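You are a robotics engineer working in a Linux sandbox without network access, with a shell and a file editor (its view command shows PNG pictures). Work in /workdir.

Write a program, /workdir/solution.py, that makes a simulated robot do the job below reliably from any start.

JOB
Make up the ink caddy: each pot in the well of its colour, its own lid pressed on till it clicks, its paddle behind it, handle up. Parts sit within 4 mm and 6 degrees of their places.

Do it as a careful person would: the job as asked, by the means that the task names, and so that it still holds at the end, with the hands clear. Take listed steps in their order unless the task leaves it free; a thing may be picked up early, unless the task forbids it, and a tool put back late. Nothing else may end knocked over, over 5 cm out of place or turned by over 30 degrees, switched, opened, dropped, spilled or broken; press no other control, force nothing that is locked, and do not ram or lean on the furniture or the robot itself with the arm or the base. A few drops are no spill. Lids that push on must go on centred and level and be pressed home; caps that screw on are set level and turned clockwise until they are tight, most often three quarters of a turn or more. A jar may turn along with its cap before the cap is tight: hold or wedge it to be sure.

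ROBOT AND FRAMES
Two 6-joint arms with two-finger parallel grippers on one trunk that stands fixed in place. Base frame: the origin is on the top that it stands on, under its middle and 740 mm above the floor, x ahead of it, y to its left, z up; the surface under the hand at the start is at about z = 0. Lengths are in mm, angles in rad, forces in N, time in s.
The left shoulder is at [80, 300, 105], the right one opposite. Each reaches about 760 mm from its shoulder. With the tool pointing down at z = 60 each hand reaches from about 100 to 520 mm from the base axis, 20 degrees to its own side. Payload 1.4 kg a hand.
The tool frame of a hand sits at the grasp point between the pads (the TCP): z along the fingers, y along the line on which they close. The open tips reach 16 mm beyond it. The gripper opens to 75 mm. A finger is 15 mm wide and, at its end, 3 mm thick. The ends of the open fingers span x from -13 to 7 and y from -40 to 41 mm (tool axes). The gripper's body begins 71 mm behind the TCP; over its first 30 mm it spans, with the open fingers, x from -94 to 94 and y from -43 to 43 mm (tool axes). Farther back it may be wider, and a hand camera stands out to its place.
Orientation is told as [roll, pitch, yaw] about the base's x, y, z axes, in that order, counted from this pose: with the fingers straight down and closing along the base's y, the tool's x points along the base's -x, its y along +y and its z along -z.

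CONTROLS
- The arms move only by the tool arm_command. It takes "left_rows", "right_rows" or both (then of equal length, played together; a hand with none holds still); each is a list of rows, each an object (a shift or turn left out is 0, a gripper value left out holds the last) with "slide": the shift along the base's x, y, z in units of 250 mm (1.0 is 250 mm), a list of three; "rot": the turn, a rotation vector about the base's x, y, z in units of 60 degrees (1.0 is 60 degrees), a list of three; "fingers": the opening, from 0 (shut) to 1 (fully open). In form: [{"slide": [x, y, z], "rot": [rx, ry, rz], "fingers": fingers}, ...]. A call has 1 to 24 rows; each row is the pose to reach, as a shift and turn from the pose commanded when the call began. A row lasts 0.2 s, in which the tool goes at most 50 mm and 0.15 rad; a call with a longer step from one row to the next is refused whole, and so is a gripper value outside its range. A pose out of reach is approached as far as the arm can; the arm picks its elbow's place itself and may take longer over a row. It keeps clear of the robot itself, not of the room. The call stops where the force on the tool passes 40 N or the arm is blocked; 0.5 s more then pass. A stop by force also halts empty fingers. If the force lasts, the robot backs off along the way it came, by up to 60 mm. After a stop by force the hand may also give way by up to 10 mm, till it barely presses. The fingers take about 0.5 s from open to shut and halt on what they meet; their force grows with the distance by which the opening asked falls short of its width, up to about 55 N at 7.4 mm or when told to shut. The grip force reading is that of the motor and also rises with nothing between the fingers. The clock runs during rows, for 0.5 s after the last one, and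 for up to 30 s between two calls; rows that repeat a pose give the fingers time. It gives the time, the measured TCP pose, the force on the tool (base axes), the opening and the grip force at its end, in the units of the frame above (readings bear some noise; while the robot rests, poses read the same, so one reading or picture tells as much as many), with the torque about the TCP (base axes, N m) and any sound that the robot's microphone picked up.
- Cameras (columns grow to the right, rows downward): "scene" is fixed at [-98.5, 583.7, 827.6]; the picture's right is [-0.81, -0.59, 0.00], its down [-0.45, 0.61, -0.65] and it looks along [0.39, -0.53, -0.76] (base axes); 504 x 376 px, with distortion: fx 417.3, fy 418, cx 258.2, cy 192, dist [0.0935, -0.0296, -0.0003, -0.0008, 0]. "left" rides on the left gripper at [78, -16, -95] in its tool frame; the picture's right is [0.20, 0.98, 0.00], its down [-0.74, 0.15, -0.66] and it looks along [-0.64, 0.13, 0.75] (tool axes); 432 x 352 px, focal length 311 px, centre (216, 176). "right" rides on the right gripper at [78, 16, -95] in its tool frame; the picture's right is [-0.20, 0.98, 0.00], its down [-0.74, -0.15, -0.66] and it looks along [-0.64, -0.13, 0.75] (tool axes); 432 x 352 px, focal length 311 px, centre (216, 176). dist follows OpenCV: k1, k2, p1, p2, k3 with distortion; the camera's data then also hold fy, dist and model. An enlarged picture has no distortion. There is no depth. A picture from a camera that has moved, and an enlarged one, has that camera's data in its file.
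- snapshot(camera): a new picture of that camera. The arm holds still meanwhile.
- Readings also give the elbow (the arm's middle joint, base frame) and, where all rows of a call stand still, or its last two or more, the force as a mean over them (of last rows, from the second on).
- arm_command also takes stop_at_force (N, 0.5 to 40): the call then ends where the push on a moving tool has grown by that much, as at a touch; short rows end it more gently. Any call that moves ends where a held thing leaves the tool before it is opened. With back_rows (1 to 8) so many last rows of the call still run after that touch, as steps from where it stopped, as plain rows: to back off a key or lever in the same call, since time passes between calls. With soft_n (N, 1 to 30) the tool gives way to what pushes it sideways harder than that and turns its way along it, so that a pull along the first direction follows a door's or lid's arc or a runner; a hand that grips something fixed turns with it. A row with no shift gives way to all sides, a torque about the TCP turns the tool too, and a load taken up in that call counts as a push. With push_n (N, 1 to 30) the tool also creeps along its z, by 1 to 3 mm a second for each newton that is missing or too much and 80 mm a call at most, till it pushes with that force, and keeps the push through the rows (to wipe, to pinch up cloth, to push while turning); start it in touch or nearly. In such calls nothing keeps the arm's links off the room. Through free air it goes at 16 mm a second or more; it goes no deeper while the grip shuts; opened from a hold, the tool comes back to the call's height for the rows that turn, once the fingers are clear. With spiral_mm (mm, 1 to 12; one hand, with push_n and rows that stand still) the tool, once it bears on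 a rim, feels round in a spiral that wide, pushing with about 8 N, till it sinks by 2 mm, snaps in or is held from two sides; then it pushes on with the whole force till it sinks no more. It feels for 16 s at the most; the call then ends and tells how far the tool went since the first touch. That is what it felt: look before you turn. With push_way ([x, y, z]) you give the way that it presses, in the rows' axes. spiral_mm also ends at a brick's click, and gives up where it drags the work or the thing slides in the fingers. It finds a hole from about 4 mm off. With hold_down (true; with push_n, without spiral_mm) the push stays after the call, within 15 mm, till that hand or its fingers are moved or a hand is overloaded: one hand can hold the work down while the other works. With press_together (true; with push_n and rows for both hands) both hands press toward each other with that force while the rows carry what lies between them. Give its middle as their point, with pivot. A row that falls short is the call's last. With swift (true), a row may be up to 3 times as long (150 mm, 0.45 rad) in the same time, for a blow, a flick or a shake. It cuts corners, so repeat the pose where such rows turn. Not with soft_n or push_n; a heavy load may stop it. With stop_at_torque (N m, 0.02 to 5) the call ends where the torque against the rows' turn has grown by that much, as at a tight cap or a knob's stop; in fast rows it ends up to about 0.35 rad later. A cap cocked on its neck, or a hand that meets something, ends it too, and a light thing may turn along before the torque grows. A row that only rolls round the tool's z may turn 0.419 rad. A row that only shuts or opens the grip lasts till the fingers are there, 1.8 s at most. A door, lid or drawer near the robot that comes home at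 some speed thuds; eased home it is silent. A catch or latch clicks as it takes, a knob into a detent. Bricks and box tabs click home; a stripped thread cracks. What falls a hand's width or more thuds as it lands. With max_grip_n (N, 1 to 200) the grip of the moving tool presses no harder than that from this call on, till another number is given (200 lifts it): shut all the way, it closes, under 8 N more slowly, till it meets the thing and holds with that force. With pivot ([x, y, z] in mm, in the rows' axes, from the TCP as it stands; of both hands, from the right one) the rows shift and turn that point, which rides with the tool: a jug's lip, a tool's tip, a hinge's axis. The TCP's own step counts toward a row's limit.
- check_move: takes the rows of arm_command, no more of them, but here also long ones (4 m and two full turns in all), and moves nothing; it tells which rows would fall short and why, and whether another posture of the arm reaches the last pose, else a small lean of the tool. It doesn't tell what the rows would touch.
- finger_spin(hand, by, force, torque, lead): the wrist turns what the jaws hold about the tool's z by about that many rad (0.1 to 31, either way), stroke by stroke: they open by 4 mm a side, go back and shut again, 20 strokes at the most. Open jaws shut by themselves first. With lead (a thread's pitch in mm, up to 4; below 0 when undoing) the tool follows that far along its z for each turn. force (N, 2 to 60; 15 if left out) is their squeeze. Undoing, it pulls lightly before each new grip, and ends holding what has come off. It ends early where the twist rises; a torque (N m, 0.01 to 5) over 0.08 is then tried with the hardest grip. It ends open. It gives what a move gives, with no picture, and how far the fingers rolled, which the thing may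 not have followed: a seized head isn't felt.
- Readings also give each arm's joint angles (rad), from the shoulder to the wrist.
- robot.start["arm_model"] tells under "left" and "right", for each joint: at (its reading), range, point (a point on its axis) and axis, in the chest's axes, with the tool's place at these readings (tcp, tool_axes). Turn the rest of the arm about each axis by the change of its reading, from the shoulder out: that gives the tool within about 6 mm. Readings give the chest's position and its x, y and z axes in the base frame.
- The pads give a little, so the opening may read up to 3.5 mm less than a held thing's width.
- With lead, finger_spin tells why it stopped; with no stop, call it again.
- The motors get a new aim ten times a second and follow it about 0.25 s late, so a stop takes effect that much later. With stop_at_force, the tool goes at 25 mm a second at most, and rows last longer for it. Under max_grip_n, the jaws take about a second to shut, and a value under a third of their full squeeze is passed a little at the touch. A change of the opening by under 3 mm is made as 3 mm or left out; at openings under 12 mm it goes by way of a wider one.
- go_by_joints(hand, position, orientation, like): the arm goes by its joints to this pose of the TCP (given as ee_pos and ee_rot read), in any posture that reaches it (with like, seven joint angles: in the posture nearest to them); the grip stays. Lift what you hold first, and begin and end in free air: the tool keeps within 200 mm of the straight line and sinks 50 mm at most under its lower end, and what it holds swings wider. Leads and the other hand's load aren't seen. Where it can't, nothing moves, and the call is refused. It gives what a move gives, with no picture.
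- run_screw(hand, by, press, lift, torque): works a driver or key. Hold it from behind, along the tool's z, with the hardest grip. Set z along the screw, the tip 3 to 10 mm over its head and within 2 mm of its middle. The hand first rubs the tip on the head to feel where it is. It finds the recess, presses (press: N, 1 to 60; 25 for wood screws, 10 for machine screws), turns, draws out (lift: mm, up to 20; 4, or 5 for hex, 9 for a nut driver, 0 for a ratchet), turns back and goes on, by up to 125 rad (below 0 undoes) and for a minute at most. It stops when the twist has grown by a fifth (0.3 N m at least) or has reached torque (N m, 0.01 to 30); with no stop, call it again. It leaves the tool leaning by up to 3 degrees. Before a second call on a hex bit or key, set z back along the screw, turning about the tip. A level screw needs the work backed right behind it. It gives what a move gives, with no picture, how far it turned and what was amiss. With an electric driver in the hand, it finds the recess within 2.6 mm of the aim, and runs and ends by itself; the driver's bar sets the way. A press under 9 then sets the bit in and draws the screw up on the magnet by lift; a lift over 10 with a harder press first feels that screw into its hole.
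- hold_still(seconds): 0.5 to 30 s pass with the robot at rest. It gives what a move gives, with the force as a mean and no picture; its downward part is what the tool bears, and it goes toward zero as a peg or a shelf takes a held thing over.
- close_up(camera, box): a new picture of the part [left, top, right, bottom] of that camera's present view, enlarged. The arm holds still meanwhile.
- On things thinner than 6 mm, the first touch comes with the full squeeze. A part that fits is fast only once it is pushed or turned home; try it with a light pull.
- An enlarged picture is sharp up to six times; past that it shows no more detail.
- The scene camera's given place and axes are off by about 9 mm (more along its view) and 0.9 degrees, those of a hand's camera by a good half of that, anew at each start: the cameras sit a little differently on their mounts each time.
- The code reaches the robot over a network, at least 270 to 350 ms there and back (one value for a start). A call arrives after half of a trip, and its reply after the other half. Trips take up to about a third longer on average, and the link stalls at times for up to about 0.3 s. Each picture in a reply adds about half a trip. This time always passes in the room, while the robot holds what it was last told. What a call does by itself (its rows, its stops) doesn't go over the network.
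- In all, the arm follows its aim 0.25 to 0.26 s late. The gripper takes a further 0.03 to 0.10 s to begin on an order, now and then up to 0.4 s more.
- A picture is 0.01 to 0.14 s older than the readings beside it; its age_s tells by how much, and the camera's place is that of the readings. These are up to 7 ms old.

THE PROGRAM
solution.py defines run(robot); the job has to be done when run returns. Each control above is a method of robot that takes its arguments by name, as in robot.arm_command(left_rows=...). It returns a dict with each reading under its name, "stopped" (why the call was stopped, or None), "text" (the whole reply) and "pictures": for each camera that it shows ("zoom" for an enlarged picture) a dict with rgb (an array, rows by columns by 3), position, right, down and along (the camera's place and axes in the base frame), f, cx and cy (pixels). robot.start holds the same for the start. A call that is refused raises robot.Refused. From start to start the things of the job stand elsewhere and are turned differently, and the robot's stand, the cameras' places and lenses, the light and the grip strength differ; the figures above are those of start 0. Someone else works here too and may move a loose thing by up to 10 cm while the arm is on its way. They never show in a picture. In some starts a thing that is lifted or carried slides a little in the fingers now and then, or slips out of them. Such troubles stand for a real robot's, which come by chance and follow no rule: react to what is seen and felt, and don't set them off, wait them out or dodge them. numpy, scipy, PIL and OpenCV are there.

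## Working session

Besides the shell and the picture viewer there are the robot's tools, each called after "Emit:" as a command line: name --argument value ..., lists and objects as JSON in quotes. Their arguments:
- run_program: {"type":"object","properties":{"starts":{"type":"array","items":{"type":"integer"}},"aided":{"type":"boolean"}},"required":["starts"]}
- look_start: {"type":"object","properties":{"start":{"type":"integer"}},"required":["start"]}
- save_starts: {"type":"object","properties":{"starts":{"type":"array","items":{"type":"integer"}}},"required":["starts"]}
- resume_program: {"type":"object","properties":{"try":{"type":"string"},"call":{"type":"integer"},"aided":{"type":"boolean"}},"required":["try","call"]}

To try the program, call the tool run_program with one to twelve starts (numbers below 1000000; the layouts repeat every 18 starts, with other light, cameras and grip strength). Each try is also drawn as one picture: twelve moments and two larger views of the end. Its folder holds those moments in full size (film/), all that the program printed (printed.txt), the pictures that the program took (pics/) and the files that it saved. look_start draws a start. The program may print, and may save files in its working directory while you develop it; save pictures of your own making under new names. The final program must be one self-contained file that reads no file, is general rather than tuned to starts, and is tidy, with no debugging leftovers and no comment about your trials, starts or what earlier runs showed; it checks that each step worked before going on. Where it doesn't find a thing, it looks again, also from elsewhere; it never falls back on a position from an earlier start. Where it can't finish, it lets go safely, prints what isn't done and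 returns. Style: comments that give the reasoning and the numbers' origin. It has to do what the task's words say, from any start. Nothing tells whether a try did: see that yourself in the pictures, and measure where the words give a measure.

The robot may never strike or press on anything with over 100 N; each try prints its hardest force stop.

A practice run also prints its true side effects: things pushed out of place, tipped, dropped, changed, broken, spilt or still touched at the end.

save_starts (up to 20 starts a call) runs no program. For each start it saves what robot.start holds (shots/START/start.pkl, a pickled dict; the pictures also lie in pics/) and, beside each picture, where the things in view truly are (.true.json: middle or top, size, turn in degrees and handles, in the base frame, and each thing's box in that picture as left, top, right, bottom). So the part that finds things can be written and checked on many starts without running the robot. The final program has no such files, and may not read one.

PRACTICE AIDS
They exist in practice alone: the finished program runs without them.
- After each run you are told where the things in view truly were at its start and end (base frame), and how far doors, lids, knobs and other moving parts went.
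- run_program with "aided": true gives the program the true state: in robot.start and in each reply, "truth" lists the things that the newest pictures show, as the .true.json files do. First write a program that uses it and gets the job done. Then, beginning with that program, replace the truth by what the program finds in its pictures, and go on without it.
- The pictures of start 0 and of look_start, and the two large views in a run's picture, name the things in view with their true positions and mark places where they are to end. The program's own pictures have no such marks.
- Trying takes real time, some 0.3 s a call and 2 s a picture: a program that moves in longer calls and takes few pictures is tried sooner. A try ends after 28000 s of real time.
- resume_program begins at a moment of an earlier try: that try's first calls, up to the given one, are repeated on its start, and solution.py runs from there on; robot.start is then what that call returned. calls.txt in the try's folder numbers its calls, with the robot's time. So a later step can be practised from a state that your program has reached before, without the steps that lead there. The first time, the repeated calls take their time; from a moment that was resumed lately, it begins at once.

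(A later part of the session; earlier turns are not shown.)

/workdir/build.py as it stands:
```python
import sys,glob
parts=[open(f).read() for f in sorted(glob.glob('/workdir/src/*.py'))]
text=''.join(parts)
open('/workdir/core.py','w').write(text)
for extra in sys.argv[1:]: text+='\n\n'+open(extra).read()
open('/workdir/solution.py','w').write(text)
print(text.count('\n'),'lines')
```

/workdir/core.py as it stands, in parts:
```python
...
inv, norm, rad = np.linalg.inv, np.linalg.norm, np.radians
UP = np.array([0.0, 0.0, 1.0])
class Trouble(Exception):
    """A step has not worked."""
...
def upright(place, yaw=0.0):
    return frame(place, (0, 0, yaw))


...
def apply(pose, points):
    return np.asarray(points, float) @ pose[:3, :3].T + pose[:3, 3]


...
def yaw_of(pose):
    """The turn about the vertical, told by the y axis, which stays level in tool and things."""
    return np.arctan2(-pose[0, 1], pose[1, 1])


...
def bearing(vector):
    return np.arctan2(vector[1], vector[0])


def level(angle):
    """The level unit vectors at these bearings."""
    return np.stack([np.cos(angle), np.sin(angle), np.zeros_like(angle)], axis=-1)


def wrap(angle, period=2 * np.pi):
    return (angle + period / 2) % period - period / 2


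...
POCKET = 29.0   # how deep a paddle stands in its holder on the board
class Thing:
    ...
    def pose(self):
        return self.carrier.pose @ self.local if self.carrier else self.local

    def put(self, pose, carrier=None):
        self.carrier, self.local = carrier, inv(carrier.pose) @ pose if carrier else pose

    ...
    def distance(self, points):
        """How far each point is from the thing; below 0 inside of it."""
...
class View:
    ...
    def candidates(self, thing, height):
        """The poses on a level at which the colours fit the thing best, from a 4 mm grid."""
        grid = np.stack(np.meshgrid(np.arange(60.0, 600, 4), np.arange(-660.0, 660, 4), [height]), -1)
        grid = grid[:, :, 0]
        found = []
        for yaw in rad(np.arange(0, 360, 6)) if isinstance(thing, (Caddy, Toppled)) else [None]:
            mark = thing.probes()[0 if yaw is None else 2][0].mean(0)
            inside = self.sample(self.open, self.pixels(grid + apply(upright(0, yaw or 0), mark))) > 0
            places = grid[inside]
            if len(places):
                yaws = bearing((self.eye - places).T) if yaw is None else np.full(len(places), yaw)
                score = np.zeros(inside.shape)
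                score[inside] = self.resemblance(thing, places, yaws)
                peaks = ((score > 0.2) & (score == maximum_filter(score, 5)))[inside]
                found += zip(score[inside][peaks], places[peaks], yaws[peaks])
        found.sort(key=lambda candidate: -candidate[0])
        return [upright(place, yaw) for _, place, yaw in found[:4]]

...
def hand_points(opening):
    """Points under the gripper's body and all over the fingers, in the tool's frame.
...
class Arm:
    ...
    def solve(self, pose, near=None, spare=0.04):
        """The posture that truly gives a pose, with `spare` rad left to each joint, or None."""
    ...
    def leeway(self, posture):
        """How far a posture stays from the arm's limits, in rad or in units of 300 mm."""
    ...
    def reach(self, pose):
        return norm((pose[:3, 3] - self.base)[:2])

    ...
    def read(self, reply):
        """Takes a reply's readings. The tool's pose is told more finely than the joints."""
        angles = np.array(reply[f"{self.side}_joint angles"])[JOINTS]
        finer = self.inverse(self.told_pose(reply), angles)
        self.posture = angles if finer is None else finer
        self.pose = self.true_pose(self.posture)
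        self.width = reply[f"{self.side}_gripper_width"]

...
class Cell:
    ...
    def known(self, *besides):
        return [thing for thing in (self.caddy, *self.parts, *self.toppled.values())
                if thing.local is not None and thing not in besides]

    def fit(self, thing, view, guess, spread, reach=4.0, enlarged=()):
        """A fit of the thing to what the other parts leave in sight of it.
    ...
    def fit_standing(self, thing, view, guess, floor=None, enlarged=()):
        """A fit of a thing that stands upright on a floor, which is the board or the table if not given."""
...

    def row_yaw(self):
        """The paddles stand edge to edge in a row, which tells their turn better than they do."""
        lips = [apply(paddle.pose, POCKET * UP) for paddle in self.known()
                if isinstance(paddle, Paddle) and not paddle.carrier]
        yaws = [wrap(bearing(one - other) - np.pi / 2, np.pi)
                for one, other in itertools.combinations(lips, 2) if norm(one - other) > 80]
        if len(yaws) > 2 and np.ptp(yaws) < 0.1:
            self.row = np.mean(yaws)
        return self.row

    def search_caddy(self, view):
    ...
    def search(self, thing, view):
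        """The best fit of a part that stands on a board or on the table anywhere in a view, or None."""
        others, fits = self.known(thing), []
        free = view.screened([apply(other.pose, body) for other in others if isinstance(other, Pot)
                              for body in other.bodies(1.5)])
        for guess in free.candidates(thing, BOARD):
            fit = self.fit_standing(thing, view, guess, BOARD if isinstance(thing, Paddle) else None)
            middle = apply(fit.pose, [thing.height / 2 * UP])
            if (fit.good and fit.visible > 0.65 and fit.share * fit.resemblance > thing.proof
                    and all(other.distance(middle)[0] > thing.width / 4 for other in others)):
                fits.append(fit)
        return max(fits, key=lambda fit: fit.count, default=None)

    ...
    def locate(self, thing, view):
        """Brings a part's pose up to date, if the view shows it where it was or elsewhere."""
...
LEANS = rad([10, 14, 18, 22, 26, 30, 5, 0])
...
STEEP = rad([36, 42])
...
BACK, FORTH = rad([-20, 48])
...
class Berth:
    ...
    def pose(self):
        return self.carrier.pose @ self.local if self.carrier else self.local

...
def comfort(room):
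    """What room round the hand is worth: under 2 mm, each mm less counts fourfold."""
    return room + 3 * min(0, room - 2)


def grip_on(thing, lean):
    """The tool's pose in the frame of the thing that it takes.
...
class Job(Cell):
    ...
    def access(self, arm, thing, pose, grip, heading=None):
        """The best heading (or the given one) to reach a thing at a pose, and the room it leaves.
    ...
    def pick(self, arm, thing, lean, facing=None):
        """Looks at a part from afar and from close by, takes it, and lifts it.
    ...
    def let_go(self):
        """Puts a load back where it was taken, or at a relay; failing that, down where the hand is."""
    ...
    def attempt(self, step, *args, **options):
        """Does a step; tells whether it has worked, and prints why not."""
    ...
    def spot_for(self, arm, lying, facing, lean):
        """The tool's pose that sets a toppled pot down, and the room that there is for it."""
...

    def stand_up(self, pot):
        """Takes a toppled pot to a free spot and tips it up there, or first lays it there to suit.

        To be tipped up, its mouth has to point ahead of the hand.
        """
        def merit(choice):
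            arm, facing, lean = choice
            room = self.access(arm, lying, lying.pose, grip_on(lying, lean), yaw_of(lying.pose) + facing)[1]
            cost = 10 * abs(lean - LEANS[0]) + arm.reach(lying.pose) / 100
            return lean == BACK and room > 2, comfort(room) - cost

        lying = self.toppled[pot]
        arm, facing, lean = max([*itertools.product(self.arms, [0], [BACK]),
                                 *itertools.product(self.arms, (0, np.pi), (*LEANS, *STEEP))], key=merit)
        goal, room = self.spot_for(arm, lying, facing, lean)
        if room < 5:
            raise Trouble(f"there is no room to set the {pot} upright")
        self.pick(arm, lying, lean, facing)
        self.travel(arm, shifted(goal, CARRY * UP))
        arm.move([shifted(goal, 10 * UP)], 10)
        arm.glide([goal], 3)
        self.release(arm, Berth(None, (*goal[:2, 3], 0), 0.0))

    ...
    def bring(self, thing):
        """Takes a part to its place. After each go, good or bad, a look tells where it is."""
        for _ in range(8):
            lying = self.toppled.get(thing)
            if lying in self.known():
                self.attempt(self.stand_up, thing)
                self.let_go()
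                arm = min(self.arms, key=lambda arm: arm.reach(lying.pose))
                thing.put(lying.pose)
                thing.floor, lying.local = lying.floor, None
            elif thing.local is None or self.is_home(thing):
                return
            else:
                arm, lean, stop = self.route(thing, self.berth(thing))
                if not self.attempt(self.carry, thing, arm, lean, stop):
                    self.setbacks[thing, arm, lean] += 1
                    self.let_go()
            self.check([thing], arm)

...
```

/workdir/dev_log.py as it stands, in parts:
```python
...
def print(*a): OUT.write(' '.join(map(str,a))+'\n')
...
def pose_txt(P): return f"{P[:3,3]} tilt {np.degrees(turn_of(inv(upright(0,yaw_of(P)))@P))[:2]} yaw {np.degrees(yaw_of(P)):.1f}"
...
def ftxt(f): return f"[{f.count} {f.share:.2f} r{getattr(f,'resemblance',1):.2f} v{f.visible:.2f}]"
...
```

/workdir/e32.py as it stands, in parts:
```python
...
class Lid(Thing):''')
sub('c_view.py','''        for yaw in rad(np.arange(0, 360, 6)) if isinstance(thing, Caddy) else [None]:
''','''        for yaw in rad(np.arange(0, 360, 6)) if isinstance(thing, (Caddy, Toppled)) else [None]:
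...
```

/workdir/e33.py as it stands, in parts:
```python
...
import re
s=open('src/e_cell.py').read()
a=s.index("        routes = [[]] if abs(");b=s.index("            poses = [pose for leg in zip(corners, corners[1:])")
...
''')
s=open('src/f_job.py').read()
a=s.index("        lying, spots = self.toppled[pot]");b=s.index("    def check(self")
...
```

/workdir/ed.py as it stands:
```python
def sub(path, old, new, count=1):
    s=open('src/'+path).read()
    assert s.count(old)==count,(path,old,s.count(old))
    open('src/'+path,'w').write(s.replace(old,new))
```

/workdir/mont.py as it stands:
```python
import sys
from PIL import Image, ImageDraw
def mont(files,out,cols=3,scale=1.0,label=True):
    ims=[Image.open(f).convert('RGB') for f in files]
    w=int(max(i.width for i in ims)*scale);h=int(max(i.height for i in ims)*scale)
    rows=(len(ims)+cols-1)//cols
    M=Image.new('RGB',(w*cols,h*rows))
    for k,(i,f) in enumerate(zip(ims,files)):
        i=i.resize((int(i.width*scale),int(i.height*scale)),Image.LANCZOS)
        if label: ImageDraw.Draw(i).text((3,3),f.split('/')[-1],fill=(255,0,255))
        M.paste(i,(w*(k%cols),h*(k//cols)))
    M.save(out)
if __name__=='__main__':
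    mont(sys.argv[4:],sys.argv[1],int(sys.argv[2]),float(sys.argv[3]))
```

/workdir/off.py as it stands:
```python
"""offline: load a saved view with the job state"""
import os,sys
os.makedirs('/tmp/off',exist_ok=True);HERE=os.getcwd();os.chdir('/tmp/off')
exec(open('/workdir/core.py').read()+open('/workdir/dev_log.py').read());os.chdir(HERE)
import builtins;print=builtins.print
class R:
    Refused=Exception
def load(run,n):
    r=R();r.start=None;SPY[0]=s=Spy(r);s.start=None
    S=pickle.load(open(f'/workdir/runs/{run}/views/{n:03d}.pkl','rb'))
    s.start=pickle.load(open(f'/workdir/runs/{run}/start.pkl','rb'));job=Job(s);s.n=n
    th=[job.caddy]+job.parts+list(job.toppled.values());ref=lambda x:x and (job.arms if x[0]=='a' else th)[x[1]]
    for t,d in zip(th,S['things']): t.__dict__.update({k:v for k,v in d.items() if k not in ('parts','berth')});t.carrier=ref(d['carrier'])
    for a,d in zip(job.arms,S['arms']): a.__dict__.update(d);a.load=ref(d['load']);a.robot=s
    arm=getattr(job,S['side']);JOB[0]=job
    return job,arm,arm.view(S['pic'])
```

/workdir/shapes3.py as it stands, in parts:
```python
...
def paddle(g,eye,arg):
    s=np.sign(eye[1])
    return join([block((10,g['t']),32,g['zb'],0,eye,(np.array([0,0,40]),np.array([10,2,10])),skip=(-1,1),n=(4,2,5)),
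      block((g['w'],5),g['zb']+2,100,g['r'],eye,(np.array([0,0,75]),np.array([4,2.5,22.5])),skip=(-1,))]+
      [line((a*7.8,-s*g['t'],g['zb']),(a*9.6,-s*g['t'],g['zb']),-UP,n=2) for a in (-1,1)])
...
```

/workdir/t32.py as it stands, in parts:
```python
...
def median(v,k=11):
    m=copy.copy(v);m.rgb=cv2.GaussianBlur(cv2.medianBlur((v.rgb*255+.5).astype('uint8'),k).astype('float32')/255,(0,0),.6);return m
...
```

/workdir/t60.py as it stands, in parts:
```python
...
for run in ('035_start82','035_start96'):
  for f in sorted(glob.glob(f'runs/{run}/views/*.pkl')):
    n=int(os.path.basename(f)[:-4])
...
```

```bash
cd /workdir && grep -E 'hunt # (4[0-9]|5[0-9]|6[0-9]) ' runs/039_start105/log.txt | cut -c1-700; grep -n -A8 'blue paddle #447' runs/039_start105/log.txt | cut -c1-200; python3 mont.py pics/m.png 3 0.6 runs/039_start105/ov/{369,371,379,381,390,393}.jpg
```

```text
hunt # 56 missing [] ['blue paddle [ 411.6 -415.7    7.5] 9', 'yellow paddle [ 414.5 -279.     8.3] 9', 'red paddle [ 418.4 -369.5    7.6] 9', 'white paddle [ 411.8 -460.9    8.1] 9', 'black paddle [ 415.6 -324.3    7.5] 9', 'blue lid [ 344.8 -456.1    8.1] 9', 'yellow lid [ 333.9 -291.9    2.4] 0', 'red lid [ 254.3 -329.9    8.3] 9', 'white lid [ 331.7 -370.2    7.3] 9', 'black lid [ 253.2 -424.3    8.2] 9']
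249:== blue paddle #447 right 22 RELAY [399.3  11.3  12. ]
250-  locate #449 blue paddle False [19 0.46 r0.35 v0.64] 
251-the blue paddle isn't seen where it was
252-hunt # 451 missing [] ['blue paddle [ 410.4 -416.4    8.8] 9']
253-== blue paddle #451 right 26 RELAY [399.3  11.3  12. ]
254-  settle #456 [-0.7  0.9 -0.4]
255-  grip #459 0.0 -> 14.0 5.1 at [ 410.2 -413.9   77.7]
256-  grip #461 0.0 -> 13.2 51.6 at [ 412.3 -414.8  117. ]
257-  load #467 [104 0.93 r0.49 v0.74] in hand [28.3 -0.8 67.7] [355.5  13.6  79.3] tilt [-1.4  4. ] yaw -5.1
```

View /workdir/pics/m.png

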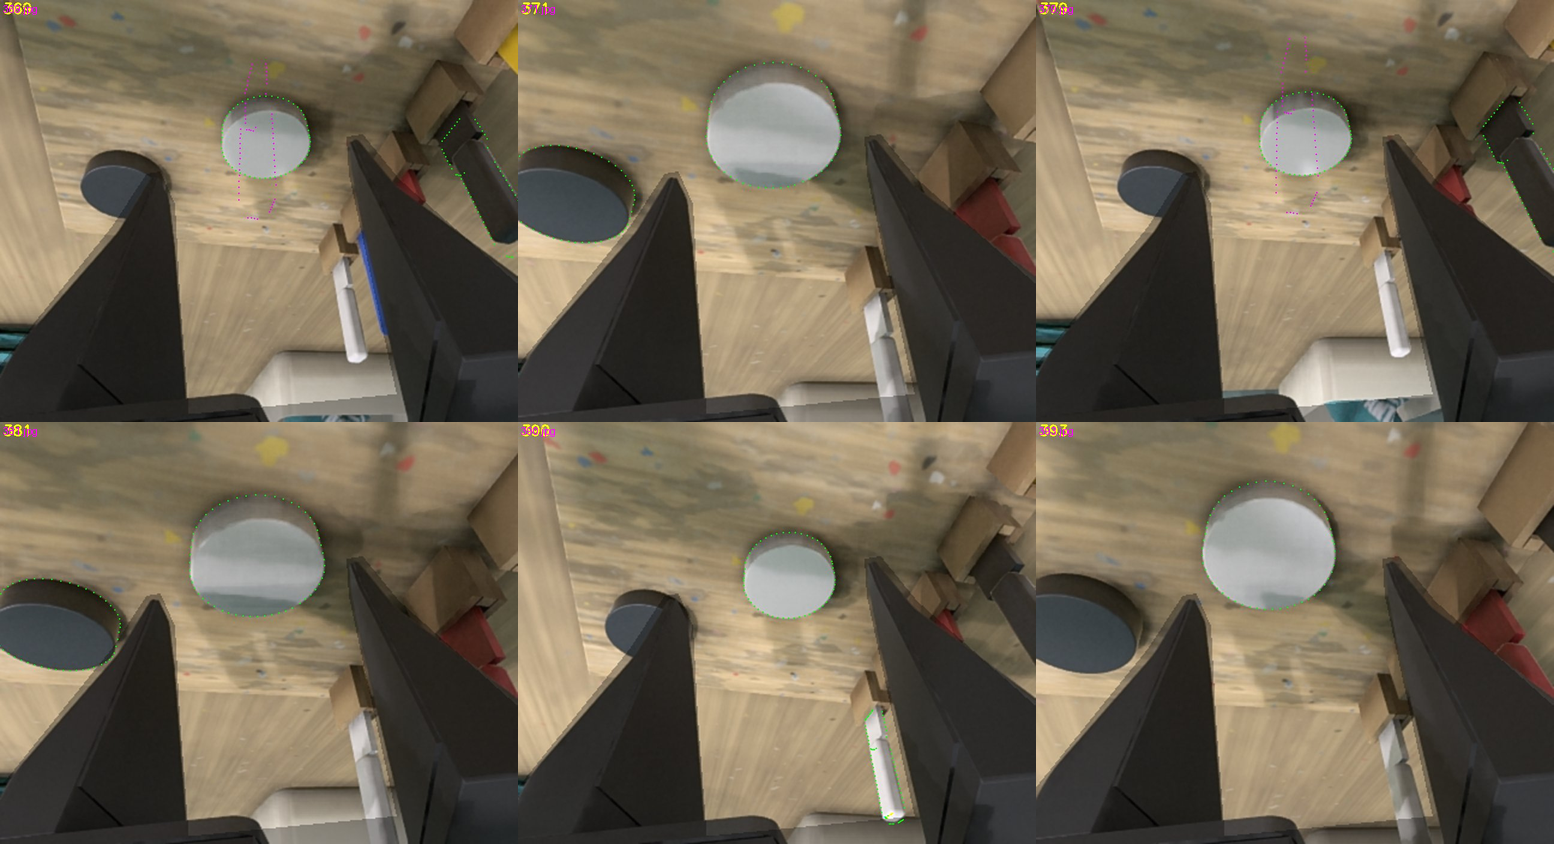

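```bash
cd /workdir && cat > t63.py <<'E'
from off import *
def rep(run,n,name,lean):
    job,arm,view=load(run,n)
    th=[t for t in job.parts if str(t)==name][0]
    job.locate(th,view)
    grip=grip_on(th,rad(lean));h=yaw_of(arm.pose)
    tool=upright(th.pose[:3,3],h)@grip
    pts=hand_points(th.width+16)
    print(run,n,'tool',tool[:3,3],'yaw',np.degrees(h).round(),'leeway',arm.leeway(arm.solve(tool,spare=-1)).round(2))
    for o in job.known(th):
        d=o.distance(apply(tool,pts))
        if d.min()<20: print('   ',o,o.pose[:3,3],'top',apply(o.pose,o.height*UP),'gap',d.min().round(1),'at',pts[d.argmin()])
    for o in job.paddles:
        if not o.carrier:
            t=apply(inv(tool),apply(o.pose,100*UP))
            if abs(t[0])<130 and abs(t[1])<90: print('      top of',o,'in tool',t)
rep('039_start105',371,'white lid',10);rep('039_start105',381,'white lid',14);rep('039_start105',393,'white lid',5);rep('039_start105',403,'white lid',18)
import glob
for run,name,ns in (('039_start96','yellow lid',(291,310)),):
    v=sorted(int(f[-7:-4]) for f in glob.glob(f'runs/{run}/views/*'))
    print([x for x in v if ns[0]<=x<=ns[1]])
E
python3 build.py >/dev/null; python3 t63.py
```

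```text
039_start105 371 tool [ 332.1 -367.5   27.1] yaw -64.0 leeway 0.45
    red paddle [ 418.4 -369.5    7.6] top [ 416.9 -369.3  107.6] gap 14.5 at [-53.  51. -71.]
      top of red paddle in tool [-51.7  75.6 -72.6]
      top of white paddle in tool [-128.3   30.2  -59.6]
      top of black paddle in tool [ -5.6  89.8 -80.4]
039_start105 381 tool [ 331.3 -366.7   27.3] yaw -65.0 leeway 0.44
    red paddle [ 412.9 -369.1    7.8] top [ 409.3 -367.9  107.7] gap 9.4 at [-53.  51. -71.]
      top of red paddle in tool [-52.3  70.3 -69.8]
039_start105 393 tool [ 329.  -367.7   26.5] yaw -65.0 leeway 0.45
    red paddle [ 406.8 -368.3    8.3] top [ 408.9 -367.6  108.3] gap 11.2 at [-42.  51. -50.]
    white paddle [ 413.5 -455.9    8.8] top [ 412.6 -455.9  108.8] gap 14.0 at [-97.  33. -50.]
      top of red paddle in tool [-40.3  72.6 -78.5]
      top of white paddle in tool [-121.8   39.   -71.9]
039_start105 403 tool [ 328.1 -365.4   27.3] yaw -65.0 leeway 0.42
    red paddle [ 407.3 -366.6    8.2] top [ 408.4 -365.8  108.2] gap 11.1 at [-53.  51. -50.]
      top of red paddle in tool [-57.9  72.4 -66.2]
[291, 293, 295, 300, 302, 305]
```

```bash
cd /workdir && cat > t64.py <<'E'
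import pickle,glob,sys,numpy as np
np.set_printoptions(suppress=True,precision=1)
names=['caddy']+[f'{c} {k}' for k in ('pot','lid','paddle') for c in ("blue", "yellow", "red", "white", "black")]
for run in sys.argv[1:]:
  for d in sorted(glob.glob('runs/'+run)):
    last={};pn=None
    for f in sorted(glob.glob(d+'/views/*.pkl')):
        S=pickle.load(open(f,'rb'))
        for name,t in zip(names,S['things']):
            if name=='caddy': continue
            p=None if t['local'] is None or t['carrier'] else t['local'][:3,3]
            if p is not None and last.get(name) is not None and np.linalg.norm((p-last[name])[:2])>14 and 'paddle' in name+sys.argv[0][:0]: print(d[5:],pn,name,last[name],'->',p)
            last[name]=p
        pn=S['n']
E
python3 t64.py '039_*' '035_*'; python3 - <<'E'
import re
s=open('/workdir/t63.py').read()
s=s[:s.index("rep('039")]+"rep('039_start96',295,'yellow lid',14);rep('039_start96',305,'yellow lid',18)\n"
exec(s)
E
```

```text
039_start100 304 yellow paddle [ 387.  -283.5    8.3] -> [ 373.1 -282.3    7. ]
039_start100 407 yellow paddle [ 372.2 -286.5    8.1] -> [ 387.9 -284.6    7.4]
039_start105 269 blue paddle [ 397.8 -415.7    7.8] -> [ 507.3 -393.4    7.2]
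039_start105 451 blue paddle [ 507.3 -393.4    7.2] -> [ 410.4 -416.4    8.8]
039_start96 58 black paddle [ 382.6 -319.8    7.9] -> [ 600.1 -243.1    8.8]
039_start96 582 black paddle [ 600.1 -243.1    8.8] -> [ 385.9 -321.8    8.1]
039_start96 295 tool [ 309.3 -284.1   28.8] yaw 4.0 leeway 0.22
    white lid [ 301.6 -367.4    8.7] top [ 301.6 -367.4   22.7] gap 19.1 at [  8.2 -39.    3. ]
    yellow paddle [ 382.  -275.2    7.6] top [ 379.2 -274.6  107.6] gap 9.7 at [-80.   0. -71.]
      top of yellow paddle in tool [-87.3   5.2 -59.4]
      top of red paddle in tool [-82.  -86.3 -62.2]
039_start96 305 tool [ 308.4 -283.    29.2] yaw 4.0 leeway 0.2
    white lid [ 301.4 -367.2    9. ] top [ 301.4 -367.2   23. ] gap 19.7 at [  8.9 -40.8  -5. ]
    yellow paddle [ 384.8 -275.4    7.3] top [ 375.6 -274.3  106.9] gap 16.0 at [-80.   0. -71.]
      top of yellow paddle in tool [-88.4   4.5 -52.9]
      top of red paddle in tool [-89.9 -88.1 -54. ]
```

```bash
cd /workdir && python3 mont.py pics/m.png 2 0.9 runs/039_start105/ov/269.jpg runs/039_start96/ov/058.jpg; cat > t65.py <<'E'
from off import *
for run,n,name in (('039_start105',269,'blue paddle'),('039_start96',58,'black paddle')):
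    job,arm,view=load(run,n)
    th=[t for t in job.parts if str(t)==name][0]
    if th.local is not None:
        f=job.fit_standing(th,view,th.pose,th.floor);print(name,'local',f.good,ftxt(f),f.pose[:3,3])
    th.sunk=POCKET
    f=job.search(th,view);print(' search',f and (ftxt(f),pose_txt(f.pose)),'eye',view.eye)
E
python3 t65.py; grep -n 'hunt # [56]' runs/039_start96/log.txt | cut -c1-420
```

```text
blue paddle local True [32 0.57 r0.37 v0.88] [ 411.9 -413.4    8.2]
 search ('[40 0.62 r1.00 v1.00]', '[ 507.2 -393.4    7.2] tilt [-2.4 -6.2] yaw -0.2') eye [ 229.9 -453.3   93.7]
black paddle local True [38 0.59 r0.85 v1.00] [ 385.8 -321.1    8.2]
 search ('[45 0.70 r0.77 v1.00]', '[ 600.  -243.3    8.1] tilt [-1.1  2.2] yaw 1.3') eye [ 276.2 -276.6  226.4]
4:hunt # 66 missing [] ['blue paddle [ 383.5 -413.4    8.2] 9', 'yellow paddle [ 385.2 -275.7    8.4] 9', 'red paddle [ 382.8 -366.7    9. ] 9', 'white paddle [ 383.5 -459.3    8.3] 9', 'black paddle [ 600.1 -243.1    8.8] 9', 'blue lid [ 302.3 -446.2    8.5] 9', 'yellow lid [ 313.5 -283.5    8.9] 9', 'red lid [ 222.4 -327.1    9.5] 9', 'white lid [ 301.6 -367.9    8.8] 9', 'black lid [ 223.5 -408.     8.9] 9']
292:hunt # 545 missing [] ['red paddle [360.6 -27.6  14.2] 14']
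307:hunt # 574 missing [] ['white paddle [374.5 -91.5  14.2] 14']
329:hunt # 582 missing [] ['blue lid [269.9  80.6  56.1] 55', 'yellow lid [282.8  19.2  56.4] 55', 'red lid [299.2 -44.7  54.8] 55', 'white lid [ 312.8 -106.6   56.5] 55', 'black lid [ 329.2 -168.    55.3] 55', 'blue paddle [331.   96.2  13.1] 14', 'yellow paddle [344.8  32.4  13.8] 14', 'red paddle [361.7 -27.7  13.2] 14', 'white paddle [374.5 -91.5  14.5] 14', 'black paddle [ 385.9 -321.8    8.1] 9']
345:hunt # 611 missing [] ['black paddle [ 386.7 -153.4   13.7] 14']
365:hunt # 617 missing [] ['blue lid [269.6  80.8  56.2] 55', 'yellow lid [282.8  19.5  56.3] 55', 'red lid [298.9 -44.5  54.7] 55', 'white lid [ 312.9 -106.1   56.4] 55', 'black lid [ 329.3 -167.8   55.1] 55', 'blue paddle [330.9  97.   12.5] 14', 'yellow paddle [344.5  33.   14.3] 14', 'red paddle [361.7 -27.6  13.2] 14', 'white paddle [374.4 -91.   14.3] 14', 'black paddle [ 388.8 -152.6   13.8] 14']
```

View /workdir/pics/m.png

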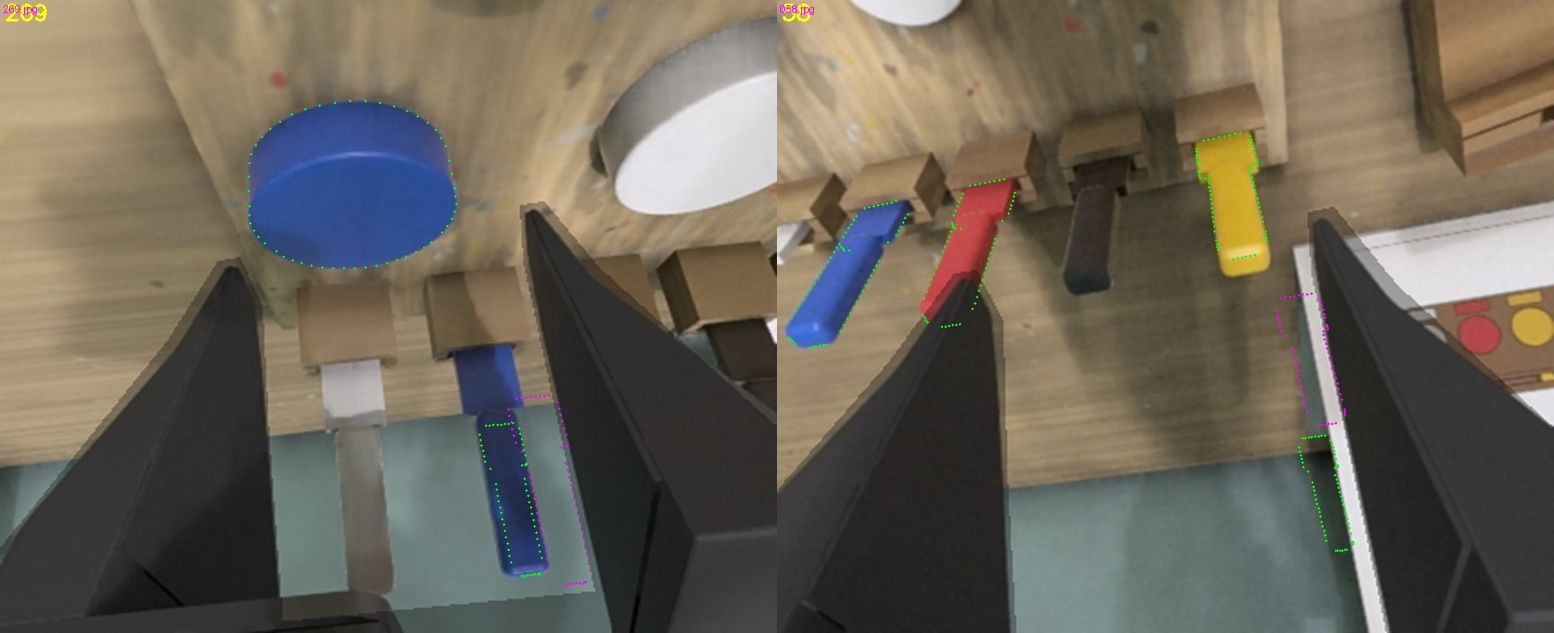

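```bash
cd /workdir && sed -i "s/and 'paddle' in name+sys.argv\[0\]\[:0\]/and 'paddle' not in name/" t64.py && python3 t64.py '039_*' '035_*' '033_*' | cut -c1-110
```

```text
039_start101 277 yellow lid [211.2  -6.7   0.6] -> [183.8  75.2   1.7]
039_start104 323 yellow lid [214.7  -6.    0.8] -> [209.7  71.3   1.6]
039_start106 65 black pot [268.1 319.4   9.1] -> [325.4 300.5   8.2]
039_start82 83 black pot [290.6 271.8   8. ] -> [362.5 284.8   8.1]
039_start96 202 yellow pot [262.7 343.7   8.9] -> [267.3 249.7   6.8]
035_start82 110 black pot [151.2   9.3   0.9] -> [ 91.4 -38.4   2.5]
035_start93 93 black pot [188.2   4.5   0.9] -> [268.7 -89.5   0. ]
035_start93 102 black pot [268.7 -89.5   0. ] -> [231.9 -50.5  -0.2]
035_start94 59 blue pot [386.1 324.5   8.3] -> [322.7 353.2   8.7]
035_start96 95 black pot [152.6   5.6   0.2] -> [224.8 -94.4   0. ]
035_start96 102 black pot [224.8 -94.4   0. ] -> [150.6 -51.8   1. ]
033_start55 79 black lid [ 253.1 -383.9    8.1] -> [ 256.9 -397.5    1.2]
033_start55 243 black lid [ 258.5 -398.6    1. ] -> [ 248.3 -381.2   10.9]
033_start57 95 blue lid [ 305.9 -382.9    8. ] -> [ 310.1 -401.9    9.4]
033_start57 95 red lid [ 237.3 -257.1    8.3] -> [ 240.4 -271.     9.5]
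033_start57 166 red pot [386.5 437.8   7.2] -> [346.3 398.9   7.4]
033_start57 262 blue lid [ 310.1 -401.9    9.4] -> [ 301.8 -381.8    8.2]
033_start57 321 yellow lid [ 324.7 -239.5    9.9] -> [ 317.2 -227.2    7.5]
033_start57 375 red lid [ 240.4 -271.     9.5] -> [ 237.4 -256.5    7.5]
033_start58 80 blue lid [ 324.  -406.5    8.5] -> [ 330.3 -424.1    9.2]
033_start58 145 yellow pot [191.3   5.8   0.1] -> [213.5  -1.7  -0.1]
033_start58 256 white lid [ 334.1 -339.6    9.9] -> [ 325.9 -325.9    8.1]
033_start58 287 white lid [ 325.9 -325.9    8.1] -> [ 335.8 -341.4   10.2]
033_start58 316 blue lid [ 332.4 -424.2    9.8] -> [ 322.2 -404.4    8.4]
033_start58 316 white lid [ 335.8 -341.4   10.2] -> [ 327.1 -325.3    8.9]
033_start58 347 blue lid [ 322.3 -405.2    8.4] -> [ 328.3 -421.9   10.3]
033_start58 375 blue lid [ 328.3 -421.9   10.3] -> [ 324.4 -406.3    8. ]
033_start62 84 blue lid [ 310.8 -430.     8.9] -> [ 319.1 -444.9    8.9]
033_start62 84 black lid [ 232.7 -390.     8.4] -> [ 238.5 -404.2    8.4]
033_start62 239 blue lid [ 319.1 -444.9    8.9] -> [ 310.3 -428.1    9.1]
033_start62 241 black lid [ 238.5 -404.2    8.4] -> [ 231.2 -387.9    9.6]
033_start62 276 black lid [ 231.2 -387.9    9.6] -> [ 235.3 -403.7    8.5]
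033_start62 339 black lid [ 237.4 -408.1    9.7] -> [ 231.7 -390.7    8.2]
033_start63 85 blue pot [360.1 299.4   8.2] -> [372.1 320.8   9.6]
033_start63 111 blue pot [372.1 320.8   9.6] -> [360.3 298.7   8.6]
033_start63 140 blue pot [359.9 300.1   8.7] -> [368.  314.6  10.1]
033_start63 163 blue pot [370.2 315.5  10.4] -> [358.9 298.5   8. ]
033_start66 79 black pot [228.4 325.   10.3] -> [313.  328.5  10.2]
033_start67 89 blue lid [ 284.3 -431.1    9.3] -> [ 295.1 -447.6    9.3]
033_start67 92 white pot [377.8 293.5   7.6] -> [391.8 315.1   0.4]
033_start67 117 white pot [399.3 322.8   0.3] -> [377.7 290.5   7.4]
033_start67 249 blue lid [ 295.1 -447.6    9.3] -> [ 283.1 -429.4    9.7]
033_start67 311 yellow lid [ 296.8 -288.    10.3] -> [ 288.5 -273.5    9.9]
033_start68 243 red lid [ 248.1 -186.8    6.9] -> [ 258.7 -198.2    9.8]
033_start68 352 black lid [ 251.1 -265.1    7.9] -> [ 257.8 -279.5    9.1]
033_start68 412 black lid [ 257.8 -279.5    9.1] -> [ 249.4 -266.4    7.2]
033_start70 81 blue lid [ 315.3 -396.6    7.9] -> [ 322.2 -411.     9.7]
033_start70 81 white lid [ 309.2 -318.4    8.5] -> [ 316.3 -331.3    9.9]
033_start70 81 black lid [ 232.7 -363.5    8.3] -> [ 238.5 -379.2    9.4]
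033_start70 228 blue lid [ 322.2 -411.     9.7] -> [ 312.6 -393.8    7.4]
033_start70 317 white lid [ 314.5 -330.7    9.6] -> [ 308.7 -317.2    8.9]
033_start70 371 black lid [ 238.5 -379.2    9.4] -> [ 230.1 -362.1    7.8]
```

```bash
cd /workdir && cat > e1.py <<'E'
from ed import sub
sub('e_cell.py','''    def row_yaw(self):
        """The paddles stand edge to edge in a row, which tells their turn better than they do."""
        lips = [apply(paddle.pose, POCKET * UP) for paddle in self.known()
                if isinstance(paddle, Paddle) and not paddle.carrier]
        yaws = [wrap(bearing(one - other) - np.pi / 2, np.pi)
                for one, other in itertools.combinations(lips, 2) if norm(one - other) > 80]
        if len(yaws) > 2 and np.ptp(yaws) < 0.1:
            self.row = np.mean(yaws)
        return self.row
''','''    def holders(self):
        """The mouths of the holders in which paddles still stand."""
        return [apply(paddle.pose, POCKET * UP) for paddle in self.known()
                if isinstance(paddle, Paddle) and not paddle.carrier]

    def row_yaw(self):
        """The paddles stand edge to edge in a row, which tells their turn better than they do."""
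        yaws = [wrap(bearing(one - other) - np.pi / 2, np.pi)
                for one, other in itertools.combinations(self.holders(), 2) if norm(one - other) > 80]
        if len(yaws) > 2 and np.ptp(yaws) < 0.1:
            self.row = np.mean(yaws)
        return self.row

    def proof_for(self, thing, pose):
        """How well a part has to fit to be believed at a pose.

        A shadow, or a handle alone, may pass for a paddle that stands farther off, out of the row.
        """
        holders = self.holders() if isinstance(thing, Paddle) else []
        astray = abs(np.median((pose[:3, 3] - holders) @ level(self.row))) if holders else 0
        return thing.proof + 0.3 * (astray > 40)
''')
sub('e_cell.py','''            if (fit.good and fit.visible > 0.65 and fit.share * fit.resemblance > thing.proof
                    and all(''','''            if (fit.good and fit.visible > 0.65
                    and fit.share * fit.resemblance > self.proof_for(thing, fit.pose)
                    and all(''')
sub('c_view.py','''        """The poses on a level at which the colours fit the thing best, from a 4 mm grid."""
        grid = np.stack(np.meshgrid(np.arange(60.0, 600, 4),''','''        """The poses on a level at which the colours fit the thing best, from a 4 mm grid in reach."""
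        grid = np.stack(np.meshgrid(np.arange(60.0, 550, 4),''')
sub('f_job.py','''    def stand_up(self, pot):
        """Takes a toppled pot to a free spot and tips it up there, or first lays it there to suit.

        To be tipped up, its mouth has to point ahead of the hand.
        """
        def merit(choice):
            arm, facing, lean = choice
            room = self.access(arm, lying, lying.pose, grip_on(lying, lean), yaw_of(lying.pose) + facing)[1]
            cost = 10 * abs(lean - LEANS[0]) + arm.reach(lying.pose) / 100
            return lean == BACK and room > 2, comfort(room) - cost

        lying = self.toppled[pot]
        arm, facing, lean = max([*itertools.product(self.arms, [0], [BACK]),
                                 *itertools.product(self.arms, (0, np.pi), (*LEANS, *STEEP))], key=merit)
        goal, room = self.spot_for(arm, lying, facing, lean)
        if room < 5:
            raise Trouble(f"there is no room to set the {pot} upright")
        self.pick(arm, lying, lean, facing)
''','''    def grip_for(self, lying):
        """The arm, lean and facing with which to take a toppled pot.

        It can be tipped up at once only if its mouth points ahead of a hand that leans back.
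        """
        def merit(choice):
            arm, lean, facing = choice
            heading = yaw_of(lying.pose) + facing
            room = self.access(arm, lying, lying.pose, grip_on(lying, lean), heading)[1]
            room -= 3 * self.setbacks[lying, arm, lean]
            cost = 10 * abs(lean - LEANS[0]) + arm.reach(lying.pose) / 100
            return lean == BACK and room > 2, comfort(room) - cost

        return max([*itertools.product(self.arms, [BACK], [0]),
                    *itertools.product(self.arms, (*LEANS, *STEEP), (0, np.pi))], key=merit)

    def stand_up(self, lying, arm, lean, facing):
        """Takes a toppled pot to a free spot and tips it up there, or lays it there to suit that."""
        goal, room = self.spot_for(arm, lying, facing, lean)
        if room < 5:
            raise Trouble(f"there is no room to set the {lying} upright")
        self.pick(arm, lying, lean, facing)
''')
sub('f_job.py','''                self.attempt(self.stand_up, thing)
                self.let_go()
                arm = min(self.arms, key=lambda arm: arm.reach(lying.pose))
                thing.put(lying.pose)
''','''                arm, lean, facing = self.grip_for(lying)
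                if not self.attempt(self.stand_up, lying, arm, lean, facing):
                    self.setbacks[lying, arm, lean] += 1
                    self.let_go()
                thing.put(lying.pose)
''')
E
python3 e1.py && python3 build.py && python3 t65.py; cat t61.py | head -80; awk 'length>110' core.py | wc -l;  awk 'length>100' core.py | wc -l
```

```text
1751 lines
blue paddle local True [32 0.57 r0.37 v0.88] [ 411.9 -413.4    8.2]
 search None eye [ 229.9 -453.3   93.7]
black paddle local True [38 0.59 r0.85 v1.00] [ 385.8 -321.1    8.2]
 search ('[40 0.62 r0.90 v1.00]', '[ 379.9 -319.2    8.5] tilt [-0.6 -0.5] yaw 1.2') eye [ 276.2 -276.6  226.4]
from mock import *
Mock.Refused=ValueError
import sys,time
Paddle.painted=lambda *a:True
mode=sys.argv[1];rng=np.random.default_rng(int(sys.argv[2]));N=int(sys.argv[3]);bad=0
for k in range(N):
    n=rng.integers(18);r=Mock(n);c=Job(r);r.attach(c);T=truth(n);t0=time.time()
    for a in c.arms: a.move([a.eased(shifted(a.pose,30*UP))])
    for t in [c.caddy]+c.parts:
        P=tpose(t,T)
        if P is None: continue
        t.put(P);t.floor=P[2,3]
        if isinstance(t,Paddle): t.sunk=29
    c.sight=c.locate=c.locate_caddy=lambda *a:True;c.refresh=lambda *a:None
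    def ins(a,b,i=c.insert): r=i(a,b);c.clicked.add(a.load);return True
    c.insert=ins
    if mode=='lid':
        for p in c.pots: c.berth(p).take(p)
    far=lambda arm,g:max(g,key=lambda t:arm.reach(c.berth(c.pots[COLOURS.index(t.colour)]).pose))
    cur=far(c.right,c.lids) if mode=='lid' else far(c.left,c.pots)
    home=c.relays(cur)[0].pose[:3,3]
    if mode=='board': cur=c.pots[rng.integers(5)];home=cur.pose[:3,3]*(1,1,0) if cur.local is not None else np.array([300,300,0.])
    while True:
        spot=home+(rng.uniform(60,100) if mode in('pot','lid') else rng.uniform(20,100))*level(rng.uniform(0,7))
        if len(sys.argv)>4: spot=np.array([rng.uniform(60,140),rng.uniform(-110,110),0])
        if norm(spot)>50+cur.width/2+8 and c.room([upright(spot)],[15*UP],cur)[0]>cur.width/2+8: break
    cur.put(upright(spot));cur.floor=0;yaw=rng.uniform(-np.pi,np.pi);out=[]
    if mode=='board': spot[2]=cur.floor=9
    ly=c.toppled.get(cur)
    if mode in('topple','board'): cur.local=None;ly.put(upright(spot,yaw));ly.floor=spot[2]
    st={}
    def pick(a,t,lean,facing=None,p=c.pick):
        out.append(f"{a.side[0]}{np.degrees(lean):.0f}"+('' if facing is None else f"f{facing:.0f}"));p(a,t,lean,facing);st.update(lean=lean,facing=facing,arm=a)
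    c.pick=pick
    def rel(a,b,f=c.release): st['yaw']=yaw_of(a.pose);f(a,b)
    c.release=rel
    def check(things,arm):
        if st.get('facing') is not None and st['lean']>=0: ly.put(upright(cur.pose[:3,3]*(1,1,0),st['yaw']+st['facing']));ly.floor=0;cur.local=None
        elif not st and mode in('topple','board') and not cur.carrier and cur.floor==ly.floor and len(out)<99 and c.lying: ly.put(c.lying[0]);cur.local=None
        else: c.lying=[]
        if ly is not None and ly.local is not None: c.lying=[ly.pose]
        st.clear();t=cur if cur.local is not None else ly;spot=t.pose[:2,3]
        if not list(c.views([(min(c.arms,key=lambda a:norm(spot-a.base[:2])-200*(a is arm)),spot)])): out.append('!noview')
    c.lying=[ly.pose] if mode in('topple','board') else []
    c.check=check
    def attempt(step,*a,**k):
        try: step(*a,**k)
        except Trouble as e: out.append('!'+str(e)[4:40]);return False
        return True
    c.attempt=attempt
    for a in c.arms:
        a.view=lambda *k:1
        def grip(o,s=0,a=a,g=a.grip): g(o);a.width=max(a.width,cur.width)
        a.grip=grip
        def read(r,a=a,g=a.read): g(r);a.width=max(a.width,a.load.width if a.load else 0)
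        a.read=read
    attempt(c.bring,cur);[attempt(c.park,a) for a in c.arms];ok=cur.local is not None and c.is_home(cur);bad+=not ok
    if not ok or any(o[0]=='!' for o in out) or len(out)>(3 if mode in('topple','board') else 1)+1: print('ok ' if ok else 'BAD',n,spot[:2].round(),round(np.degrees(yaw)),round(time.time()-t0),'s',*dict.fromkeys(out))
print(mode,bad,'of',N)
15
78
```

```bash
cd /workdir && export OMP_NUM_THREADS=1 && (timeout 500 python3 t61.py topple 5 24 > /tmp/a.txt 2>&1; timeout 200 python3 t61.py pot 7 20 >> /tmp/a.txt 2>&1) & cd /workdir && export OMP_NUM_THREADS=1 && (timeout 300 python3 t61.py board 6 20 > /tmp/b.txt 2>&1; timeout 260 python3 t61.py topple 8 20 m >> /tmp/b.txt 2>&1); sleep 5; cut -c1-200 /tmp/a.txt /tmp/b.txt
```

```text
ok  12 [114. -38.] -77 6 s !e is no room to set the toppled blac l10f0 l-20f0 r10
ok  13 [288.  54.] 124 6 s !e is no room to set the toppled blac l26f3 l-20f0 r10
topple 0 of 24
pot 0 of 20
board 0 of 20
BAD 5 [ 75. -67.] 113 5 s l-20f0 !left hand can't get at the toppled b
ok  7 [129. -99.] 164 8 s l10f0 !left hand has no clear way to [130.  r0f3 r-20f0 r10
BAD 1 [90.  0.] 89 4 s !e is no room to set the toppled blac
BAD 12 [ 82. -11.] 4 7 s !e is no room to set the toppled blac l26f3 !left hand can't get at the toppled b r-20f0 !right hand can't get at the toppled  l-20f0
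BAD 15 [ 85. -43.] 102 5 s l-20f0 !left hand can't get at the toppled b
BAD 2 [ 81. -11.] -123 5 s l-20f0 !left hand can't get at the toppled b
BAD 10 [95. 29.] 161 5 s l-20f0 !left hand can't get at the toppled b
BAD 6 [80. 13.] 134 5 s l-20f0 !left hand can't get at the toppled b
topple 7 of 20
```

```bash
cd /workdir && awk 'length>108 {print FILENAME":"FNR": "$0}' src/*.py; python3 -m pyflakes core.py 2>&1 | head; python3 - <<'E'
import ast,collections,re
s=open('/workdir/core.py').read();t=ast.parse(s)
names=collections.Counter(re.findall(r'[A-Za-z_]\w*',s))
for n in ast.walk(t):
    if isinstance(n,(ast.FunctionDef,ast.ClassDef)) and names[n.name]<2: print('unused',n.name)
    if isinstance(n,ast.Name) and isinstance(n.ctx,ast.Store) and names[n.id]<2: print('unused var',n.id)
    if isinstance(n,ast.Attribute) and isinstance(n.ctx,ast.Store) and names[n.attr]<2: print('unused attr',n.attr)
for n in ast.walk(t):
    if isinstance(n,ast.FunctionDef):
        used={x.id for x in ast.walk(n) if isinstance(x,ast.Name)}
        for a in n.args.args:
            if a.arg not in used and a.arg!='self': print('unused arg',n.name,a.arg)
        if not ast.get_docstring(n) and n.end_lineno-n.lineno>6: print('no doc',n.name,n.end_lineno-n.lineno)
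E
```

```text
src/d_arm.py:42:         bodies.append(np.array([(x, side * (opening / 2 + y), z + 1.5) for z, low, high, thick, inner in slices
src/d_arm.py:147:         return min(*(posture - self.limits[:, 0]), *(self.limits[:, 1] - posture), posture[2] - 0.6, gap / 300)
src/d_arm.py:154:         poses += [upright(place, np.sign(off) * more) @ shifted(pose, -place) for more in steps if more < abs(off)]
src/d_arm.py:254:         posture, above = self.solve(goal, self.aim, -0.1), self.solve(shifted(goal, 12 * UP), self.aim, -0.1)
src/e_cell.py:43:             near, far = (norm(apply(supposed(one), one.height / 2 * UP) - view.eye) for one in (other, member))
src/e_cell.py:76:             yaw, pitches, turns = self.row_yaw() if floor == BOARD else yaw, (0, 0.06, -0.06), (0.03, 0.05, 0.005)
src/e_cell.py:78:         fit = max((self.fit(thing, view, guess @ frame(turn=(0, pitch, 0)), (10, 10, HEIGHT, *turns), 4, enlarged)
src/e_cell.py:197:                         yield min(self.arms, key=lambda arm: norm(spot - arm.base[:2]) - 200 * (arm is first)), spot
src/e_cell.py:223:         top, at_ends, best = max(start[2, 3], goal[2, 3]), self.room(ends, points, arm.load), (-np.inf, None)
src/e_cell.py:254:         return [corner for last, corner in zip(best[1], best[1][1:]) if len(between(last, corner, 3)) > 1] or [goal]
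src/e_cell.py:266:         backed = [shifted(pose, up * UP - back * level(yaw_of(pose))) for back, up in ((45, 0), (45, 30), (25, 0))]
src/e_cell.py:321:             for back, aside, up, turn, lean in ((60, 80, 150, 0, 5), (40, 50, 140, 40, 5), (80, 0, 115, 40, 25),
src/e_cell.py:325:                 pose = arm.eased(tool_pose(place, arm.heading_to(place) + arm.outward * rad(turn), rad(lean)))
src/f_job.py:153:             leans, rooms = zip(*(self.lean_for(arm, thing, start.pose, stop.pose) for arm, start, stop in plan))
src/f_job.py:210:         self.origin = Berth(thing.carrier, (*thing.local[:2, 3], height), max(0, thing.sunk), yaw_of(thing.local))
src/f_job.py:233:             return fit.strength * (0.6 if isinstance(thing, Paddle) and not thing.painted(view, fit.pose, 2) else 1)
src/f_job.py:300:             arm.move([shifted(arm.aimed_pose, (CARRY - apply(arm.aimed_pose, thing.local[:3, 3])[2]) * UP)], 8)
src/f_job.py:347:                 self.attempt(arm.glide, [shifted(arm.aimed_pose, -arm.load.pose[2, 3] * UP)], 3, stop_at_force=8)
src/f_job.py:389:                     room = min(room, 2.5 * self.access(arm, lying, frame(spot), tipper, heading + facing)[1])
python3.13: No module named pyflakes
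no doc run 10
no doc outline 14
no doc outline 19
no doc outline 20
no doc __init__ 34
no doc __init__ 12
no doc berth 7
no doc carry 9
no doc visits 7
no doc routes 9
no doc stays 9
```

```bash
cd /workdir && grep -H "has slipped" runs/0[23]*/log.txt | sed 's/runs\///; s/\/log.txt//' | cut -c1-70 | sort | uniq -c | head -40; for f in $(grep -l "has slipped" runs/03[0-9]*/log.txt); do grep -n -E '^==|has slipped' $f | awk -v f=$f '/==/{k++} /slipped/{printf "%s carry %d\n", f, k}'; done
```

```text
      1 028_start13:the red pot has slipped out of the left hand
      1 028_start3:the black pot has slipped out of the left hand
      1 028_start4:the yellow pot has slipped out of the right hand
      1 028_start7:the yellow pot has slipped out of the left hand
      1 029_start4:the yellow pot has slipped out of the left hand
      1 030_start40:the black pot has slipped out of the left hand
      1 030_start41:the yellow pot has slipped out of the left hand
      1 032_start36:the white pot has slipped out of the left hand
      1 032_start36:the yellow pot has slipped out of the left hand
      1 032_start40:the blue pot has slipped out of the left hand
      1 032_start40:the blue pot has slipped out of the right hand
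      1 032_start40:the toppled yellow pot has slipped out of the left hand
      1 033_start58:the yellow pot has slipped out of the right hand
      1 033_start62:the yellow pot has slipped out of the left hand
      1 033_start66:the black pot has slipped out of the left hand
      1 035_start82:the black pot has slipped out of the left hand
      1 035_start93:the black pot has slipped out of the right hand
      1 035_start96:the black pot has slipped out of the right hand
      1 039_start104:the white pot has slipped out of the left hand
runs/030_start40/log.txt carry 8
runs/030_start41/log.txt carry 5
runs/032_start36/log.txt carry 1
runs/032_start36/log.txt carry 2
runs/032_start40/log.txt carry 1
runs/032_start40/log.txt carry 3
runs/032_start40/log.txt carry 4
runs/033_start58/log.txt carry 4
runs/033_start62/log.txt carry 5
runs/033_start66/log.txt carry 2
runs/035_start82/log.txt carry 1
runs/035_start93/log.txt carry 2
runs/035_start96/log.txt carry 2
runs/039_start104/log.txt carry 2
```

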